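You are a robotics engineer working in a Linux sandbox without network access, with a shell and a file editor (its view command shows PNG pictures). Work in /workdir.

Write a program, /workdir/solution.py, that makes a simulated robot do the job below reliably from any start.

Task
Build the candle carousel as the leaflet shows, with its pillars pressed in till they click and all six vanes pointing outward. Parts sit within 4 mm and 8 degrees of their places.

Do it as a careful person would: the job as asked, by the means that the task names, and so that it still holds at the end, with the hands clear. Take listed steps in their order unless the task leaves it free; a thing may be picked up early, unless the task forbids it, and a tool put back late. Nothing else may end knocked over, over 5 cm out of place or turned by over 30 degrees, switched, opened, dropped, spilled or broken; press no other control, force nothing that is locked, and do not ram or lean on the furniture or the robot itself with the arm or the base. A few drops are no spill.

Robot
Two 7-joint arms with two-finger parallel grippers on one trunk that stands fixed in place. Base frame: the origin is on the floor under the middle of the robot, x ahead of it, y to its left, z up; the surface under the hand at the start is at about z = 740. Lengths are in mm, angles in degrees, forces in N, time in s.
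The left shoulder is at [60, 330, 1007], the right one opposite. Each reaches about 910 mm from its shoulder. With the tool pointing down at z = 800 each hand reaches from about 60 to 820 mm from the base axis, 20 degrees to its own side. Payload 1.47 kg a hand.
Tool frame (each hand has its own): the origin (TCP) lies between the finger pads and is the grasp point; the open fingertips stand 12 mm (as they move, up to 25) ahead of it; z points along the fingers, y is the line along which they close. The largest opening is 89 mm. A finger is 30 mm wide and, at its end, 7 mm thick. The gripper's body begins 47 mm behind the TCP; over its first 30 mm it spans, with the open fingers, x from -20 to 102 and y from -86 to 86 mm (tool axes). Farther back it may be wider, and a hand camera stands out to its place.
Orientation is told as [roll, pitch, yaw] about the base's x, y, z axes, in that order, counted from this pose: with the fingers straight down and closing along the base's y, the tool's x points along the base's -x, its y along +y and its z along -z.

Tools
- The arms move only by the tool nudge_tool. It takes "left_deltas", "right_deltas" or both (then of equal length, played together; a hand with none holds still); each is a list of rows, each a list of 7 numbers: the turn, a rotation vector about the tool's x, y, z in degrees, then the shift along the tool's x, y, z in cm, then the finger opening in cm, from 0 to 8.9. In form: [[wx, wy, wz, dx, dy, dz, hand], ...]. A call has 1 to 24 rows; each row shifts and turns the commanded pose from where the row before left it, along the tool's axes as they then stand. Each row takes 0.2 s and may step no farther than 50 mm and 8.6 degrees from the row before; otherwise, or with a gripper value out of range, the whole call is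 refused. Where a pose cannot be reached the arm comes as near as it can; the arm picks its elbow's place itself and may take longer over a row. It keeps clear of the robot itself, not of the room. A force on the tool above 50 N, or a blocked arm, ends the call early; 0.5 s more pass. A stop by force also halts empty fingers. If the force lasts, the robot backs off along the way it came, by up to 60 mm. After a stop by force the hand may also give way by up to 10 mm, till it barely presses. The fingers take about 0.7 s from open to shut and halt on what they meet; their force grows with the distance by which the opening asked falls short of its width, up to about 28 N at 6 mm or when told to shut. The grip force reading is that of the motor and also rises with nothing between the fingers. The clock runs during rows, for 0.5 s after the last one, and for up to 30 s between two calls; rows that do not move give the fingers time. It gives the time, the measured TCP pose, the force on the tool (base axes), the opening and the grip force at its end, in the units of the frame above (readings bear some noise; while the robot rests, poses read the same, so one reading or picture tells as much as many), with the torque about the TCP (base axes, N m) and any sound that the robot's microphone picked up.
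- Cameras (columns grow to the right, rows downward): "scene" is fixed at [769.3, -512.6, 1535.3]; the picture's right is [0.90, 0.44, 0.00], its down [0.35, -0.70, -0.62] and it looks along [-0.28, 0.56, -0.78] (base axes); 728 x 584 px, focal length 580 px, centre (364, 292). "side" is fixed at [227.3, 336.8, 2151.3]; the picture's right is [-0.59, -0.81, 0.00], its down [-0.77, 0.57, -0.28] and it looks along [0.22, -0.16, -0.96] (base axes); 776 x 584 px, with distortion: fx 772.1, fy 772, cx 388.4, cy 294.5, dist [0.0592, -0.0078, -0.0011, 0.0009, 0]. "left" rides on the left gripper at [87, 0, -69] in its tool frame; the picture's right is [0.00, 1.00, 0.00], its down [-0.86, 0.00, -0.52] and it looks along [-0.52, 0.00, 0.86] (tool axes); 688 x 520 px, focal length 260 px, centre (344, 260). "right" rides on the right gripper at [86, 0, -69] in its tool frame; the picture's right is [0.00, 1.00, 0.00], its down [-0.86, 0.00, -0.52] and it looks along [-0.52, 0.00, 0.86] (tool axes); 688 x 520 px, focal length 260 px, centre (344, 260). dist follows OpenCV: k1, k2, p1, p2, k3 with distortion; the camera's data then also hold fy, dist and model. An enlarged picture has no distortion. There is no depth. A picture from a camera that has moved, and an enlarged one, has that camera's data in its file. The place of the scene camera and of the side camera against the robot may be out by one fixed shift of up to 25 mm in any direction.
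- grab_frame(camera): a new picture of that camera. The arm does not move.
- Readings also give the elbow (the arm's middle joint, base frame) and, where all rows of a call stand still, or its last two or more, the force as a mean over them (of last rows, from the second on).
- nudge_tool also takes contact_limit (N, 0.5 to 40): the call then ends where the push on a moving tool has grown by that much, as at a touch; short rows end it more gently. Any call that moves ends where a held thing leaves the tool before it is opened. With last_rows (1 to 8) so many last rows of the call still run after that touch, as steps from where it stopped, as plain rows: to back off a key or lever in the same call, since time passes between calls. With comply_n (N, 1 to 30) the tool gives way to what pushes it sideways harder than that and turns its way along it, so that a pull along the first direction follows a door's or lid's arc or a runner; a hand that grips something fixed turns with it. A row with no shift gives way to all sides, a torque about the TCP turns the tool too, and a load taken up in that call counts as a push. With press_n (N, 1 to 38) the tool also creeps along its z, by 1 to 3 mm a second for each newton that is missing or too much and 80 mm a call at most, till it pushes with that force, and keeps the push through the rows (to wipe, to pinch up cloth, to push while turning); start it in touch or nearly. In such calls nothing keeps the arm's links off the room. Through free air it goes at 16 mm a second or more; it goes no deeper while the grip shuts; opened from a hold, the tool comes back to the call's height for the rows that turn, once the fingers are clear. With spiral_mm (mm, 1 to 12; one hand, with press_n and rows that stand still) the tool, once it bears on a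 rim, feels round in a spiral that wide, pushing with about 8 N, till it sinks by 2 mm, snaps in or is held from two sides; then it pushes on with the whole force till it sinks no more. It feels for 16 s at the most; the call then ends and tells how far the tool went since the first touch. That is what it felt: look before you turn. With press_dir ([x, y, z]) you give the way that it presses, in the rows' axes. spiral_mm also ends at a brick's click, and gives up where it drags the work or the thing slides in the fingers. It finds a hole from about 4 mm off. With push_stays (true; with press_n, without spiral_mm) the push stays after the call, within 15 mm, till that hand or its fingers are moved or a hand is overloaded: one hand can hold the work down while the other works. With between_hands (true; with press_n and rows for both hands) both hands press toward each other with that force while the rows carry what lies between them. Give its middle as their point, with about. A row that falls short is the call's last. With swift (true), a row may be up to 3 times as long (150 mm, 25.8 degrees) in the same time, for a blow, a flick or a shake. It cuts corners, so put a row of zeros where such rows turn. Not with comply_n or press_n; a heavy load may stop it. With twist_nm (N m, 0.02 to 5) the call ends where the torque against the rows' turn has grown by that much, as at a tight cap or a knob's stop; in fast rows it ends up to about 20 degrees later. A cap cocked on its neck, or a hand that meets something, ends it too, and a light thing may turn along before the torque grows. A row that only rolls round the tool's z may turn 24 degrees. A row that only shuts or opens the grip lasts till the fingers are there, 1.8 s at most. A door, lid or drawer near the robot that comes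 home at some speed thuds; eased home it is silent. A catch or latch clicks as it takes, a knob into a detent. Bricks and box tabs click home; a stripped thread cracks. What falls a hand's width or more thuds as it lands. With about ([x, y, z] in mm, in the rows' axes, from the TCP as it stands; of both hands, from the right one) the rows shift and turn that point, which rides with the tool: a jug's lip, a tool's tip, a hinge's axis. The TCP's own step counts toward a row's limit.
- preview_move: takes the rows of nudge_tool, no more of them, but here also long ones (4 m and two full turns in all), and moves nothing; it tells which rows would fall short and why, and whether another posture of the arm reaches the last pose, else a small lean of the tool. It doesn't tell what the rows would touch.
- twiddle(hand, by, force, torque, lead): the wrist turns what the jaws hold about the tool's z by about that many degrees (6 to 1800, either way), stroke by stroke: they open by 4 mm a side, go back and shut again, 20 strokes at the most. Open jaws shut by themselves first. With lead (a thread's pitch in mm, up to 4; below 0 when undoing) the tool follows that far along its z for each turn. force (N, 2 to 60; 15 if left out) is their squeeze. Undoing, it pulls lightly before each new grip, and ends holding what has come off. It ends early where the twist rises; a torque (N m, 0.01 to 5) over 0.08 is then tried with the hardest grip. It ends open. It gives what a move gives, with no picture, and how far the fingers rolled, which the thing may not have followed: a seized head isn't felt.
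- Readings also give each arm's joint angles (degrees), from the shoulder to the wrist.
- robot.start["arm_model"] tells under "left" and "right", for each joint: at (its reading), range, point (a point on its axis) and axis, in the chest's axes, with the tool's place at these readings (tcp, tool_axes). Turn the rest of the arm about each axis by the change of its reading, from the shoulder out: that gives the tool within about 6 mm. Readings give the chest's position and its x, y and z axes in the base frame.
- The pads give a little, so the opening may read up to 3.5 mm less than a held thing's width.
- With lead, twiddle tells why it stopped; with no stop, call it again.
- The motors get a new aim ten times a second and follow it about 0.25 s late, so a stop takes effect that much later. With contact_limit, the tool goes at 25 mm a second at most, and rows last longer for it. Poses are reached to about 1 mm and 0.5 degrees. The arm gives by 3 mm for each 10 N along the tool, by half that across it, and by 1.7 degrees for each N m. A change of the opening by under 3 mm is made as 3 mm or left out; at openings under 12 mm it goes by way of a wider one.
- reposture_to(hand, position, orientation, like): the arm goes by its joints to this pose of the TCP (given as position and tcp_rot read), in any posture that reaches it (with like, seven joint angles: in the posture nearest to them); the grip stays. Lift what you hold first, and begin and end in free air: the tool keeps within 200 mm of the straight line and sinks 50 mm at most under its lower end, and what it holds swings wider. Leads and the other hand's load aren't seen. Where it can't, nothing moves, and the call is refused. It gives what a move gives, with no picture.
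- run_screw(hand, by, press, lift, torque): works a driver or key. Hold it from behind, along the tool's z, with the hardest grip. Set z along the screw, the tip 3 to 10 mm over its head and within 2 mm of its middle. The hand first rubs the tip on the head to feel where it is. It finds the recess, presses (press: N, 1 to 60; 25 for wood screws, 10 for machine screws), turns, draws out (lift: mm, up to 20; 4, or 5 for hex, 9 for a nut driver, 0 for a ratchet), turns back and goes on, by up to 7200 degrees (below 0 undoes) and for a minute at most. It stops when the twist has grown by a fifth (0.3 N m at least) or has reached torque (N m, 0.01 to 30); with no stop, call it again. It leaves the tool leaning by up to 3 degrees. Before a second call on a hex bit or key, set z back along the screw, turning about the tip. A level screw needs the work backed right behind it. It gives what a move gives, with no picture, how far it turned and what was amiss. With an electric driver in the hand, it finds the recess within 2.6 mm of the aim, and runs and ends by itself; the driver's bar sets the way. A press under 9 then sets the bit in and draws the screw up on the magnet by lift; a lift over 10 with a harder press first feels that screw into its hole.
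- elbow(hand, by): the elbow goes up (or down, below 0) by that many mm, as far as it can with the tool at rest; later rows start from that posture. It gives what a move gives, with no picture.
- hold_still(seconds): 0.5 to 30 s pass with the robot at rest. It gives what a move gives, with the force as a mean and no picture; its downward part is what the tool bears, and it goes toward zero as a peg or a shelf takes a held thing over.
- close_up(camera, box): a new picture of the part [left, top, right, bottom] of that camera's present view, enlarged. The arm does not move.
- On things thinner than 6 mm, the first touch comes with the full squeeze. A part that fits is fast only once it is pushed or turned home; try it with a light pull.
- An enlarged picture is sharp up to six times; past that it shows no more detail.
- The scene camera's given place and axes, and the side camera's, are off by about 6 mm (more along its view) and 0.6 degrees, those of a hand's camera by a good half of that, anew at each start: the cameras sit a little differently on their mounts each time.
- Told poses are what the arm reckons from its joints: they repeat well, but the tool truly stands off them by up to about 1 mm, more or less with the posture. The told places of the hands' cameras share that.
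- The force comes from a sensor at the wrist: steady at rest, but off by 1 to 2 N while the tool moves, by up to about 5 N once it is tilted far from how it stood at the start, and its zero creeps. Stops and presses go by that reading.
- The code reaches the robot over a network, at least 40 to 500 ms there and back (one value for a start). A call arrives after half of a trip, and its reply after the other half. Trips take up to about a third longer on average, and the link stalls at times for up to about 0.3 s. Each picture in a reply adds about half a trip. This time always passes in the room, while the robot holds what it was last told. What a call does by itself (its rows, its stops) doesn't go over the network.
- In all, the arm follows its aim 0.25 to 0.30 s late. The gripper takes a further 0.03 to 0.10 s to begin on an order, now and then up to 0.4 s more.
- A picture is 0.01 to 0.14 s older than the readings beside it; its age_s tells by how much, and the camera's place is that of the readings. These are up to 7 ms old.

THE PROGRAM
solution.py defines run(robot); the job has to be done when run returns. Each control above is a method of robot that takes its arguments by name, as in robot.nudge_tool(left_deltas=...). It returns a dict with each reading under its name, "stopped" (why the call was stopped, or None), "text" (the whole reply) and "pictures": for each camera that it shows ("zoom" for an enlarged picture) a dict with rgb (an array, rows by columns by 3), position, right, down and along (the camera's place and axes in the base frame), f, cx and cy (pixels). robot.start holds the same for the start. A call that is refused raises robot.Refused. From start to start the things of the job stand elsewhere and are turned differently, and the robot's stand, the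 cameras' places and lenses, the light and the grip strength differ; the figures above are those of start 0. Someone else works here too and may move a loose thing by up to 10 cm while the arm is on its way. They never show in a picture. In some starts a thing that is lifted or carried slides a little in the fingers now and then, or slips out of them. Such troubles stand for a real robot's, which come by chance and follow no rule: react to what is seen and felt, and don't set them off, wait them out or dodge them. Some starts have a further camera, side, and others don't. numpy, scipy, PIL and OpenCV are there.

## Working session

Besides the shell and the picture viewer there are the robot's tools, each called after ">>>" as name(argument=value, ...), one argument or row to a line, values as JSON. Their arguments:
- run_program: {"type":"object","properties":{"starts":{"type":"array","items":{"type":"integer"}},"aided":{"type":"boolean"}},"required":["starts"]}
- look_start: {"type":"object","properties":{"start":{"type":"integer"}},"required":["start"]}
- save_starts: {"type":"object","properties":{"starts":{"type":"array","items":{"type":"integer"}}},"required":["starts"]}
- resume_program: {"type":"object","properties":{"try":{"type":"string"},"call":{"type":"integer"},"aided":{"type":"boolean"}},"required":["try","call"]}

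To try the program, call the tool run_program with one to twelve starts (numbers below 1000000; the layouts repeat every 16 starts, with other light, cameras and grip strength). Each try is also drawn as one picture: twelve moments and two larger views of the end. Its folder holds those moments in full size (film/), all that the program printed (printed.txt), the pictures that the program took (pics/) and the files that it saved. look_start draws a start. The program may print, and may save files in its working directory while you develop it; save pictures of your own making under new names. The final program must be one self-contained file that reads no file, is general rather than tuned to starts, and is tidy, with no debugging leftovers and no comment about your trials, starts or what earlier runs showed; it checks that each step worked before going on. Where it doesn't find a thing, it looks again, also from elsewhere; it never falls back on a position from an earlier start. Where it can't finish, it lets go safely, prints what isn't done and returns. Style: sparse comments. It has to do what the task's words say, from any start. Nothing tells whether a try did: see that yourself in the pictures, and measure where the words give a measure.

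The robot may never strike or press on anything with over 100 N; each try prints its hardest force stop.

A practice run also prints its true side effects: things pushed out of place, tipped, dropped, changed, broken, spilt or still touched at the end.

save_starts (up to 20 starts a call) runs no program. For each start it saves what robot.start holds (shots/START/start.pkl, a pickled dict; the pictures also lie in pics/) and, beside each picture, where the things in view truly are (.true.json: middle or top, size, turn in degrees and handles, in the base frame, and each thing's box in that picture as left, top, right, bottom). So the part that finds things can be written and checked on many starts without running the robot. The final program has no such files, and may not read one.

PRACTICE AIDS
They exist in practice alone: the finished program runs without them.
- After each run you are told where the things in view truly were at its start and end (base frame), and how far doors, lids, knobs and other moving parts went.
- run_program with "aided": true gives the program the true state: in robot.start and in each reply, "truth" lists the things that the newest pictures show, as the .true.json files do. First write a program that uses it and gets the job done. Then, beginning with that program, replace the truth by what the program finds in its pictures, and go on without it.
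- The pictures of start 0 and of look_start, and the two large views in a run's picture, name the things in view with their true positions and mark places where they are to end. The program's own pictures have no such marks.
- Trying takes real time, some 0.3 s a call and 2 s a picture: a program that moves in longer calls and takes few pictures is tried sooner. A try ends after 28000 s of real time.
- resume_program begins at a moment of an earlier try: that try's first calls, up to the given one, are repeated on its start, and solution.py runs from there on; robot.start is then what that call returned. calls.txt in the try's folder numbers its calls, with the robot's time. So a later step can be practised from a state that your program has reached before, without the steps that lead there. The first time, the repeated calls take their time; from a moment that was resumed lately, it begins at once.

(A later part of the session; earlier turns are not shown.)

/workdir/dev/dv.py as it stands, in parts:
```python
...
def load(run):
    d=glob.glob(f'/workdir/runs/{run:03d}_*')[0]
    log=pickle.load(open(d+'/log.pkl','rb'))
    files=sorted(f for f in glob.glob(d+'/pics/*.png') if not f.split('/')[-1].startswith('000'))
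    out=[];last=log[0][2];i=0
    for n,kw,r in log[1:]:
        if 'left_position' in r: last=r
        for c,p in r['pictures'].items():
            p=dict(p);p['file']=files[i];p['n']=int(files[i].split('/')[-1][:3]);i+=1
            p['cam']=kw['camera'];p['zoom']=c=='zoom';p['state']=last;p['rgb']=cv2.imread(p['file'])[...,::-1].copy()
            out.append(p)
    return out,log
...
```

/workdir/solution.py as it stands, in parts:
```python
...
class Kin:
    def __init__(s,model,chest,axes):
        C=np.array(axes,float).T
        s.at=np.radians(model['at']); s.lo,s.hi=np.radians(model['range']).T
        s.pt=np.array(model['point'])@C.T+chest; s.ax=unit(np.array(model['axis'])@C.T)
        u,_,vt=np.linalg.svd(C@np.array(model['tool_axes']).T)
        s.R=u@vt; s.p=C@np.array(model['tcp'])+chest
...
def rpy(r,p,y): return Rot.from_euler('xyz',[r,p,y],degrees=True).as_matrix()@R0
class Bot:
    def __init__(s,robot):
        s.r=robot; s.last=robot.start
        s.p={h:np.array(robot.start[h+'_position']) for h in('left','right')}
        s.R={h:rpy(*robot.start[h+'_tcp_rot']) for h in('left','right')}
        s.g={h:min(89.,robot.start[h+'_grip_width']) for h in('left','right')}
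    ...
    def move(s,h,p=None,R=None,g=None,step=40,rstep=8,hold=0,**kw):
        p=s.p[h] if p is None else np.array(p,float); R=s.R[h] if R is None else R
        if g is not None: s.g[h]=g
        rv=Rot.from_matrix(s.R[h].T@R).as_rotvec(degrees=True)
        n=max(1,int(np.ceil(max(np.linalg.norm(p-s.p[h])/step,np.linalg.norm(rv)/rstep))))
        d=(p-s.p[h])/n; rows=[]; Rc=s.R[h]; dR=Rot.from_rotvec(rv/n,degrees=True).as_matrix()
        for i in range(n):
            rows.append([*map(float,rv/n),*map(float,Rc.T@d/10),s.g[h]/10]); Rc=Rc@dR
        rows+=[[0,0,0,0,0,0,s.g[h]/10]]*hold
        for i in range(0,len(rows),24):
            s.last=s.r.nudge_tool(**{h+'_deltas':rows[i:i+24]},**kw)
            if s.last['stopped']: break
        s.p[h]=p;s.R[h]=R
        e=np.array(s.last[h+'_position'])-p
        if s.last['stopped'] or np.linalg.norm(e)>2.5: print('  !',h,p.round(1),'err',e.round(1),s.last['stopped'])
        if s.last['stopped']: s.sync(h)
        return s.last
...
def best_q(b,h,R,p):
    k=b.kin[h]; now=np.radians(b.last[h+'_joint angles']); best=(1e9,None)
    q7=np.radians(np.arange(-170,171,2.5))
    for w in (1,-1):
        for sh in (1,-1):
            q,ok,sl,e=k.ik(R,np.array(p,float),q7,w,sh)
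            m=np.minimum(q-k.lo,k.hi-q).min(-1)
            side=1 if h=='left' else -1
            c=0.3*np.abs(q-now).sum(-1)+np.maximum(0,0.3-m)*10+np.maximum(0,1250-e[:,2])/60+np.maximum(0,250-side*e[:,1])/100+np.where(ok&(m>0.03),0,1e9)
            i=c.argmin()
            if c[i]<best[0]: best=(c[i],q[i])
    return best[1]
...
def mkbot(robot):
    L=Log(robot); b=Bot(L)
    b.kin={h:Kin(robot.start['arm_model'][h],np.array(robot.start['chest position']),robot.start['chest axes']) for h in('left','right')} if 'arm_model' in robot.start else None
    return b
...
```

View /workdir/v/a.png

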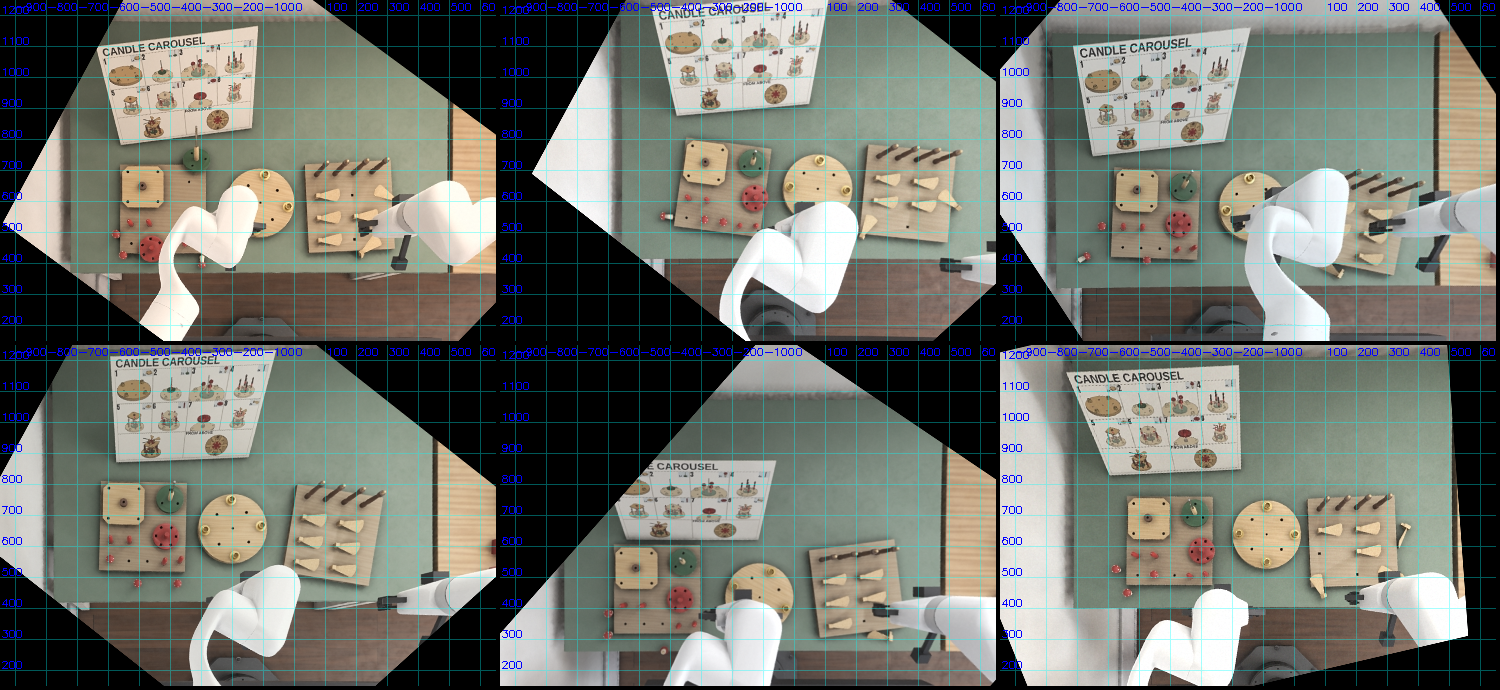

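```bash
cd /workdir
mkdir -p src && cat > src/10_geom.py <<'E'
"""Builds the candle carousel in the leaflet's order with two arms and their hand cameras.

Lengths are in mm and angles in degrees. A pose is a 4 x 4 matrix in the robot's base frame.
"""
import cv2
import numpy as np
from scipy.optimize import least_squares
from scipy.spatial import ConvexHull
from scipy.spatial.transform import Rotation

X, Y, Z = np.eye(3)
DOWN = np.diag([-1.0, 1.0, -1.0])
norm = np.linalg.norm


class Setback(Exception):
    """A step did not work; the caller may look again and retry."""


# ---------------------------------------------------------------- geometry

def unit(v):
    v = np.asarray(v, float)
    return v / np.maximum(norm(v, axis=-1, keepdims=True), 1e-12)


def turn(axis, degrees):
    x, y, z = axis
    k = np.array([[0, -z, y], [z, 0, -x], [-y, x, 0.0]])
    a = np.radians(degrees)[..., None, None]
    return np.eye(3) + np.sin(a) * k + (1 - np.cos(a)) * (k @ k)


def spin(rotvec):
    return Rotation.from_rotvec(rotvec, degrees=True).as_matrix()


def rotvec(r):
    return Rotation.from_matrix(r).as_rotvec(degrees=True)


def pose(r=np.eye(3), p=(0, 0, 0)):
    r, p = np.asarray(r, float), np.asarray(p, float)
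    t = np.zeros(np.broadcast_shapes(r.shape[:-2], p.shape[:-1]) + (4, 4))
    t[..., :3, :3], t[..., :3, 3], t[..., 3, 3] = r, p, 1
    return t


def upright(p, yaw=0.0):
    return pose(turn(Z, yaw), p)


def inv(t):
    r = np.swapaxes(t[..., :3, :3], -1, -2)
    return pose(r, -(r @ t[..., :3, 3:])[..., 0])


def apply(t, points):
    points = np.asarray(points, float)
    if points.ndim == 1:
        return t[..., :3, :3] @ points + t[..., :3, 3]
    return points @ np.swapaxes(t[..., :3, :3], -1, -2) + t[..., None, :3, 3]


def shifted(t, by):
    return pose(p=by) @ t


def backed(t, by):
    return t @ pose(p=-np.multiply.outer(by, Z))


def polar(radius, degrees, z=0.0):
    a = np.radians(degrees)
    return np.stack(np.broadcast_arrays(radius * np.cos(a), radius * np.sin(a), z), -1)


def heading(v):
    return np.degrees(np.arctan2(v[..., 1], v[..., 0]))


def between(a, b):
    return np.degrees(np.arccos(np.clip(np.sum(unit(a) * unit(b), -1), -1, 1)))


def angle_about(axis, a, b):
    return np.degrees(np.arctan2(np.sum(np.cross(a, b) * axis, -1),
                                 np.sum(a * b, -1) - np.sum(a * axis, -1) * np.sum(b * axis, -1)))


def swing(a, b):
    """The least rotation that takes direction a to direction b."""
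    return spin(unit(np.cross(a, b) + 1e-9 * X) * between(a, b))


def wrapped(degrees, period=360.0):
    return (degrees + period / 2) % period - period / 2


def grid(*axes):
    return np.stack(np.meshgrid(*axes, indexing="ij"), -1).reshape(-1, len(axes)).astype(float)


def thinned(items, most):
    return items[np.linspace(0, len(items) - 1, min(most, len(items))).astype(int)]


E
cat > src/20_parts.py <<'E'
# ---------------------------------------------------------------- the parts, as unions of convex pieces

COLOURS = RED, GREEN, BROWN, WOOD, PALE, WHITE, TABLE, ANY = range(8)
TABLE_Z, BOARD, BASE_TOP, PILLAR_RING, CUP_RING = 740.0, 18.0, 20.0, 66.0, 88.0


class Piece:
    def __init__(self, vertices, colour=ANY):
        self.vertices, self.colour = np.asarray(vertices, float), colour
        self.hull = ConvexHull(self.vertices)
        self.planes = np.unique(self.hull.equations.round(4), axis=0)

    def outside(self, points):
        return (points @ self.planes[:, :3].T + self.planes[:, 3]).max(-1)

    def hides(self, eye, points):
        at_eye = self.planes[:, :3] @ eye + self.planes[:, 3]
        rate = (points - eye) @ self.planes[:, :3].T
        t = -at_eye / np.where(np.abs(rate) < 1e-9, 1e-9, rate)
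        return np.where(rate < 0, t, 0).max(1) < np.where(rate >= 0, t, 1).min(1).clip(max=1)

    def edges(self, spacing):
        """Rows of point, tangent and the normals of the two faces that meet there."""
        rows, normals = [], self.hull.equations[:, :3]
        for i, (face, others) in enumerate(zip(self.hull.simplices, self.hull.neighbors)):
            for k, j in enumerate(others):
                if i < j and normals[i] @ normals[j] < 0.9999:
                    a, b = self.vertices[np.delete(face, k)]
                    n = int(np.ceil(norm(b - a) / spacing))
                    rows += [[a + (b - a) * (s + 0.5) / n, unit(b - a), normals[i], normals[j]] for s in range(n)]
        return np.array(rows)

    def skin(self, spacing, rng):
        """Rows of point and normal, spread over the surface."""
        corners = self.vertices[self.hull.simplices]
        area = norm(np.cross(corners[:, 1] - corners[:, 0], corners[:, 2] - corners[:, 0]), axis=1) / 2
        faces = rng.choice(len(area), int(area.sum() / spacing ** 2) + 8, p=area / area.sum())
        points = np.einsum("nk,nkj->nj", rng.dirichlet(np.ones(3), len(faces)), corners[faces])
        return np.stack([points, self.hull.equations[faces, :3]], 1)


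def lathe(profile, colour=ANY, at=(0, 0, 0), sides=32):
    return Piece(np.concatenate([polar(r, np.arange(sides) * 360 / sides, z) for r, z in profile]) + at, colour)


def block(xs, ys, zs, colour=ANY):
    return Piece(grid(xs, ys, zs), colour)


def hole(centre, radius, square_at=None):
    """Edge rows for the dark mouth of a hole in a face that looks up."""
    if square_at is None:
        a = np.arange(0, 360, 20.0)
        points = polar(radius, a)
    else:
        a = np.repeat(np.arange(4) * 90.0, 4) + square_at
        points = polar(radius, a) + polar(radius, a + 90) * np.tile([-0.66, -0.22, 0.22, 0.66], 4)[:, None]
    up = np.tile(Z, (len(a), 1))
    return np.stack([points + centre, polar(1, a + 90), up, up], 1)


class Shape:
    """A part. Its z axis points up when it is in place; `order` is its symmetry about z (0: round)."""

    def __init__(self, name, pieces, holes=(), order=0, spacing=1.5):
        self.name, self.pieces, self.order = name, pieces, order
        rng = np.random.default_rng(0)
        edges, skin, colours = [], [], []
        for piece in pieces:
            rest = [other for other in pieces if other is not piece]
            e, s = piece.edges(spacing), piece.skin(spacing, rng)
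            for other in rest:
                e = e[other.outside(e[:, 0]) > (0.05 if other.colour == piece.colour else -0.05) - (e[:, 1, 2] ** 2 > 0.5) * 0.04]
                s = s[other.outside(s[:, 0]) > 0.05]
            edges.append(e)
            skin.append(s)
            colours += [piece.colour] * len(s)
        self.edges = np.concatenate(edges + list(holes))
        self.mouth = np.arange(len(self.edges)) >= sum(map(len, edges))
        mixed = rng.permutation(len(colours))
        self.skin, self.colours = np.concatenate(skin)[mixed], np.array(colours)[mixed]
        self.corners = np.concatenate([piece.vertices for piece in pieces])
        self.middle = (self.corners.min(0) + self.corners.max(0)) / 2
        self.radius = norm(self.corners - self.middle, axis=1).max()
        points = np.concatenate([self.corners, self.edges[~self.mouth, 0], self.skin[:, 0]])
        self.cloud, self.sparse = (points[np.unique(points // cell, axis=0, return_index=True)[1]] for cell in (2.5, 7))


def blade():
    half = [(5.0, 5.0), (61.5, 19.6), (64.2, 19.8), (66.5, 18.7), (67.9, 16.6), (70.4, 6.0), (70.9, 0.0)]
    flat = [(x, side * y, z) for x, y in half for side in (-1, 1) for z in (-1, 1)]
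    return Piece(apply(BLADE, flat), PALE)


BLADE = pose(turn(X, 30.0), (0, 0, 11.5))
PILLAR_ANGLES, CUP_ANGLES = 45.0 + 90 * np.arange(4), 90.0 * np.arange(4)
TOADSTOOL_ANGLES, VANE_ANGLES = 120.0 * np.arange(3), 60.0 * np.arange(6)

BASE = Shape("base", [lathe([(108, -BASE_TOP), (108, -0.7), (107.3, 0)], PALE, sides=48)]
             + [lathe([(10.5, 0), (10.5, 16)], WOOD, at, 24) for at in polar(CUP_RING, CUP_ANGLES)],
             [hole(at, 4.05) for at in polar(PILLAR_RING, PILLAR_ANGLES, -1)] + [hole(-Z, 3.05)], 4, 3.0)
TURNTABLE = Shape("turntable", [lathe([(43, 0), (43, 11.5), (42.5, 12)], GREEN), lathe([(7, 12), (7, 61), (4, 66)], PALE),
                                lathe([(2.5, 66), (2.5, 144.3), (1.8, 145)], sides=16), lathe([(1.8, -16), (2.5, -15.3), (2.5, 0)], sides=16)],
                  [hole(at, 3.9) for at in polar(29, TOADSTOOL_ANGLES, 11)], 3)
TOADSTOOL = Shape("toadstool", [lathe([(12, 23.8), (12, 28.3), (9.8, 33.3), (5, 38.2)], RED), lathe([(7.5, 0), (5.6, 23.8)], WHITE),
                                lathe([(2.8, -8.7), (3.5, -8), (3.5, 0)], WOOD, sides=16)], spacing=1.0)
PILLAR = Shape("pillar", [lathe([(8, 0), (8, 14), (5.5, 18)], BROWN), lathe([(5.5, 18), (7.2, 42), (5.3, 87)], BROWN),
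                          lathe([(5.3, 87), (8, 92), (8, 105)], BROWN), lathe([(3.6, 105), (3.6, 115.5), (2.2, 117)], WOOD, sides=16),
                          lathe([(2.8, -12), (3.6, -11), (3.6, 0)], WOOD, sides=16)])
PLATE = Shape("top plate", [Piece([turn(Z, a) @ (64, y, z) for a in CUP_ANGLES for y in (-46, 46) for z in (0, 8)], PALE),
                            lathe([(12, 8), (12, 22)], BROWN)],
              [hole(at, 4.3) for at in polar(PILLAR_RING, PILLAR_ANGLES, 8)] + [hole(22 * Z, 3.5)], 4, 2.0)
CANDLE = Shape("candle", [lathe([(6.2, 0), (6.9, 1), (6.9, 67.5), (2, 74)], RED), lathe([(0.55, 74), (0.55, 79)], sides=8)])
HUB = Shape("hub", [lathe([(41, 0), (41, 11.5), (40.5, 12)], RED), lathe([(9, 12), (9, 29), (6, 33)], RED)],
            [hole(polar(30, a, 11), 3.8, a) for a in VANE_ANGLES], 6)
VANE = Shape("vane", [block((-5.9, 5.9), (-5.9, 5.9), (0, 19.9), WOOD), block((-3.5, 3.5), (-3.5, 3.5), (-10.7, 0), WOOD), blade()],
             order=1, spacing=1.0)
TRAY = Shape("board", [block((-140, 140), (-140, 140), (0, BOARD), WOOD)], order=4, spacing=6.0)
LEAFLET = Shape("leaflet", [Piece(grid((0, 304), (-215, 215), (-3, 0)) @ turn(Y, -60.0).T, WHITE)], order=1, spacing=8.0)

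E
cat > src/30_kin.py <<'E'

# ---------------------------------------------------------------- the gripper and the arm's kinematics

def tip(opening):
    """How far the fingertips stand ahead of the TCP."""
    return np.sqrt(55 ** 2 - ((opening - 18) / 2) ** 2) - 30


def gripper_boxes(opening):
    """Boxes (x, y and z ranges) that cover the half of the gripper with y > 0; the first is the finger's pad."""
    h, t = opening / 2, tip(opening)
    return np.array([
        [-15.7, 15.7, h, h + 7.2, t - 40, t], [-13, 13, h + 1, h + 10.5, t - 40, t - 2.5],
        [-10, 10, h + 1, h + 14, t - 40, t - 6], [-14, 14, min(h + 2, 30), h + 19, -50, t - 36],
        [-7.5, 7.5, h + 10, h + 33, -50, t - 45], [-7.5, 7.5, h + 10, 55 + 0.75 * h, -70 - 0.4 * h, t - 54],
        [-25, 25, 0, 52, -62, -47], [-30, 30, 0, 52, -95, -62], [-38, 38, 0, 52, -190, -95],
        [-60, -30, 0, 20, -122, -79], [73, 111, 0, 15, -100, -62], [35, 85, 0, 6, -126, -85],
    ]).reshape(-1, 3, 2)


def box_distance(boxes, points):
    """From points in the tool's frame to the nearest of the mirrored boxes; below 0 inside."""
    x, y, z = (np.float32(c) for c in (points[..., 0], np.abs(points[..., 1]), points[..., 2]))
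    best = np.full(x.shape, 1e4, np.float32)
    for (x0, x1), (y0, y1), (z0, z1) in np.float32(boxes):
        dx, dz = np.maximum(x0 - x, x - x1), np.maximum(z0 - z, z - z1)
        dy = np.maximum(y0 - y, y - y1) if y0 else y - y1
        deep = np.maximum(np.maximum(dx, dy), dz)
        away = np.sqrt(np.maximum(dx, 0) ** 2 + np.maximum(dy, 0) ** 2 + np.maximum(dz, 0) ** 2)
        best = np.minimum(best, np.where(deep < 0, deep, away))
    return best


def gripper_points(opening):
    """Points on the boxes, dense at the fingertips."""
    points = []
    for i, (xs, ys, zs) in enumerate(gripper_boxes(opening)):
        n = (11, 2, 9) if i == 0 else (5, 2, 5) if i < 3 else (3, 3, 3)
        points.append(grid(*(np.linspace(*span, k) for span, k in zip((xs, ys, zs), n))))
    points = np.concatenate(points)
    return np.concatenate([points, points * (1, -1, 1)])


def two_turns(w1, w2, a, b, branch):
    """Angles such that turn(w1) @ turn(w2) @ a = b."""
    c, n = w1 @ w2, np.cross(w1, w2)
    p, q = (c * (a @ w2) - b @ w1) / (c * c - 1), (c * (b @ w1) - a @ w2) / (c * c - 1)
    rest = (np.sum(a * a, -1) - p ** 2 - q ** 2 - 2 * p * q * c) / (n @ n)
    middle = p[..., None] * w1 + q[..., None] * w2 + branch * np.sqrt(np.maximum(rest, 0))[..., None] * n
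    return angle_about(w1, middle, b), angle_about(w2, a, middle), rest >= 0


class Kinematics:
    """Closed-form postures of one arm, one for each angle of its last joint."""
    LAST = np.arange(-168.0, 169.0, 8.0)

    def __init__(self, model, chest, chest_axes):
        axes = np.array(chest_axes, float).T
        self.at = np.array(model["at"], float)
        self.low, self.high = np.array(model["range"], float).T
        self.points, self.axes = np.array(model["point"]) @ axes.T + chest, unit(np.array(model["axis"]) @ axes.T)
        self.tool = pose(spin(rotvec(axes @ np.array(model["tool_axes"]).T)), axes @ model["tcp"] + chest)
        self.shoulder = self.points[0]
        self.branch = min((1, -1), key=lambda b: norm(self.solve(self.tool, self.at[6], b)[0] - self.at[3:]))

    def solve(self, tool, last, branch):
        """Joints 4 to 7, the elbow, the wrist, the reach to spare and the upper arm's rotation."""
        s, e, w = self.points[[0, 3, 5]]
        moved = tool @ inv(self.tool)
        hand = moved[..., :3, :3] @ turn(self.axes[6], self.at[6] - last)
        wrist = apply(moved, self.points[6]) + hand @ (w - self.points[6])
        upper, fore, span = norm(s - e), norm(w - e), norm(wrist - s, axis=-1)
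        now = angle_about(self.axes[3], s - e, w - e)
        t4 = np.sign(now) * np.degrees(np.arccos(((upper ** 2 + fore ** 2 - span ** 2) / (2 * upper * fore)).clip(-1, 1))) - now
        r4 = turn(self.axes[3], t4)
        t5, t6, found = two_turns(self.axes[4], self.axes[5], ((s - wrist)[..., None, :] @ hand)[..., 0, :], (s - e) @ r4 + e - w, branch)
        r3 = hand @ np.swapaxes(r4 @ turn(self.axes[4], t5) @ turn(self.axes[5], t6), -1, -2)
        middle = (self.low + self.high)[3:] / 2
        q = wrapped(np.stack([t4, t5, t6, last - self.at[6] + 0 * t4], -1) + self.at[3:] - middle) + middle
        return q, r3 @ (e - s) + s, wrist, np.where(found, upper + fore - span, -100), r3

    def postures(self, tools):
        """For each pose and each last-joint angle: strain (inf if unfit), joints 4 to 7, elbow and wrist."""
        q, elbow, wrist, spare, _ = self.solve(tools[..., None, :, :], self.LAST, self.branch)
        swivel = np.abs(angle_about(unit(wrist - self.shoulder), Z, elbow - self.shoulder))
        room = np.minimum(q - self.low[3:], self.high[3:] - q).min(-1)
        strain = (swivel / 35) ** 2 + (np.maximum(0, 45 - spare) / 25) ** 2 + (np.maximum(0, 30 - room) / 15) ** 2
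        return np.where((spare > 9) & (room > 6) & (swivel < 55), strain, np.inf), q, elbow, wrist

    def best(self, tools):
        found = self.postures(tools)
        pick = found[0].argmin(-1)
        return [a[np.arange(len(tools)), pick] for a in found]

    def follows(self, tools, joints):
        """The joints 4 to 7 at the end of an easy, unbroken way through the poses, or None."""
        strain, q, _, _ = self.postures(tools)
        cost = strain[0] + (np.abs(q[0] - joints[3:]).max(-1) / 20) ** 2
        cost[np.abs(q[0] - joints[3:]).max(-1) > 70] = np.inf
        for k in range(1, len(tools)):
            jump = np.abs(q[k][:, None] - q[k - 1][None]).max(-1)
            cost = strain[k] + np.where(jump < 35, cost + (jump / 20) ** 2, np.inf).min(1)
        return q[-1][cost.argmin()] if np.isfinite(cost.min()) else None

    def joints(self, tool):
        last = self.best(tool[None])[1][0, 3]
        q, _, _, _, r3 = self.solve(tool, last, self.branch)
        options = []
        for branch in (1, -1):
            t1, t2, _ = two_turns(self.axes[0], self.axes[1], self.axes[2], r3 @ self.axes[2], branch)
            t3 = angle_about(self.axes[2], self.axes[1], (r3 @ self.axes[1]) @ turn(self.axes[0], t1) @ turn(self.axes[1], t2))
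            options.append(np.r_[wrapped(self.at[:3] + (t1, t2, t3)), q])
        return min(options, key=lambda j: abs(j[0]) + abs(j[2]))

E
cat > build.sh <<'E'
#!/bin/bash
# build.sh [extra dev file]: concatenates src/*.py (+ dev file) into solution.py
cd /workdir; cat src/*.py $@ > solution.py; cat src/*.py > dev/sol.py
E
chmod +x build.sh; ./build.sh; cd dev; python3 - <<'E'
import time;t=time.time()
from sol import *
print(time.time()-t)
from dv import *
for s in (BASE,TURNTABLE,TOADSTOOL,PILLAR,PLATE,CANDLE,HUB,VANE,TRAY,LEAFLET): print(s.name,len(s.edges),len(s.skin),len(s.cloud),len(s.sparse))
pics,log=load(7); S=log[0][2]
for h in('left','right'):
    K=Kinematics(S['arm_model'][h],np.array(S['chest position']),S['chest axes'])
    rows=[r for n,k,r in log if n=='nudge_tool' and h+'_deltas' in k][::3]
    T=np.array([pose(rpy(*r[h+'_tcp_rot']),r[h+'_position']) for r in rows])
    t=time.time(); st,q,e,w=K.best(T); 
    for i,r in enumerate(rows[:9]): print(h,r[h+'_position'],r[h+'_tcp_rot'][2],r[h+'_joint angles'],r[h+'_elbow'],'|%.1f'%st[i],q[i].round(),e[i].round())
    print(K.joints(T[0]).round())
t=time.time();K.best(np.repeat(T[:1],1000,0));print(time.time()-t)
E
```

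```text
0.787686824798584
base 1962 10093 8337 1940
turntable 3350 8221 2864 398
toadstool 2000 2832 525 72
pillar 3072 2418 1039 145
top plate 946 9090 4684 776
candle 1840 1482 608 48
hub 1568 6465 2228 300
vane 617 5238 875 94
board 388 4923 4874 2756
leaflet 372 4161 4299 2663
left [469.1, 255.2, 1039.9] 0.1 [85.9, -31.4, -60.4, 116.6, -27.4, 81.2, -145.9] [96.1, 464.0, 1271.0] |0.8 [ 117.  -20.   78. -152.] [  79.  431. 1286.]
left [560.8, 306.9, 899.6] -0.1 [114.1, -37.8, -99.7, 113.3, -41.5, 66.2, -148.3] [183.1, 479.1, 1233.0] |1.1 [ 114.  -36.   63. -152.] [ 179.  458. 1248.]
left [512.5, 113.6, 920.4] 0.0 [135.7, -36.1, -97.6, 112.0, -39.1, 68.0, -126.8] [224.1, 417.1, 1240.2] |0.1 [ 114.  -14.   58. -144.] [ 171.  337. 1283.]
left [512.9, 112.3, 903.2] 0.0 [137.0, -37.1, -99.6, 113.2, -41.0, 66.0, -125.6] [230.0, 416.9, 1234.9] |0.1 [ 115.  -14.   55. -144.] [ 175.  331. 1281.]
left [511.6, 114.6, 1035.9] 0.0 [132.6, -32.0, -88.0, 98.9, -32.2, 83.5, -131.0] [203.0, 407.9, 1256.0] |0.2 [ 100.  -14.   77. -144.] [ 155.  350. 1288.]
left [316.0, 420.0, 797.0] -0.1 [49.0, -63.7, -78.8, 162.0, -70.9, 68.4, -150.2] [-71.0, 559.0, 1146.0] |1.3 [168.  12.  31. 152.] [  29.  288. 1300.]
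left [495.1, 177.2, 831.2] -104.6 [125.7, -40.8, -100.8, 126.2, -50.8, 56.4, 130.4] [218.0, 461.2, 1222.1] |0.0 [130.  -2.  40.  96.] [ 156.  301. 1287.]
left [500.5, 176.7, 831.4] -104.7 [126.6, -40.1, -101.9, 125.6, -50.3, 55.6, 129.8] [219.0, 457.0, 1224.0] |0.0 [129.  -2.  39.  96.] [ 159.  300. 1286.]
[  76.  -24.  -55.  117.  -20.   78. -152.]
right [329.9, -400.0, 1039.8] -49.8 [17.3, -44.2, -22.2, 138.7, -15.5, 83.5, -127.4] [-95.9, -399.0, 1251.0] |0.0 [ 139.   -1.   81. -144.] [ -84. -296. 1265.]
right [578.6, -65.4, 869.8] 8.8 [11.0, 28.0, 19.0, 97.3, -10.6, 56.2, -155.0] [235.0, -279.1, 1242.0] |0.4 [  97.  -15.   57. -152.] [ 242. -292. 1240.]
right [562.3, 102.1, 1039.2] 35.8 [37.4, 53.0, 13.3, 26.0, -11.0, 101.3, -172.4] [263.0, -159.0, 1142.9] |inf [  23.  -34.  105. -168.] [ 266. -157. 1134.]
right [563.7, 104.2, 880.9] 34.9 [33.9, 44.0, 11.0, 68.5, -8.3, 67.7, -170.0] [253.9, -188.1, 1181.9] |1.7 [  68.  -30.   72. -160.] [ 286. -221. 1167.]
right [557.4, 140.3, 989.3] 36.0 [41.3, 58.6, 9.3, 24.3, -7.9, 97.0, -170.8] [263.0, -140.9, 1115.0] |inf [  23.  -22.   99. -168.] [ 265. -141. 1112.]
right [587.6, -122.2, 870.1] 8.8 [-11.6, 29.5, 39.0, 101.0, -21.9, 57.0, -153.0] [243.0, -334.2, 1241.9] |0.5 [ 101.  -23.   57. -152.] [ 245. -338. 1240.]
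right [587.4, -123.1, 1040.6] 8.8 [-11.5, 22.5, 42.5, 81.7, -15.2, 81.7, -157.8] [212.0, -325.0, 1262.9] |0.9 [  81.  -25.   84. -152.] [ 228. -351. 1252.]
right [466.4, 161.2, 865.9] -45.1 [31.7, 41.0, 26.4, 79.6, -18.9, 63.6, -74.1] [241.2, -190.9, 1197.0] |0.0 [ 80.   6.  62. -88.] [ 189. -149. 1205.]
right [464.4, 158.4, 1025.8] -45.1 [34.8, 37.3, 27.7, 58.4, -16.6, 87.6, -76.8] [222.0, -187.9, 1212.1] |0.4 [ 59.   7.  86. -88.] [ 182. -157. 1216.]
[ -13.  -40.   -1.  139.   -1.   81. -144.]
0.05980348587036133
```

```bash
cd /workdir; ls -R src dev | head -60; cat build.sh; ls runs
```

```text
dev:
cal1.py
cal2.py
col.py
dv.py
e1.py
e2.py
e3.py
e4.py
e5.py
kin.py
lib0.py
m1.py
m2.py
m3.py
sol.py
tab.py

src:
10_geom.py
20_parts.py
30_kin.py
#!/bin/bash
# build.sh [extra dev file]: concatenates src/*.py (+ dev file) into solution.py
cd /workdir; cat src/*.py $@ > solution.py; cat src/*.py > dev/sol.py
002_start5
003_start5
004_start5
005_start2
006_start1
007_start1
008_start2
```

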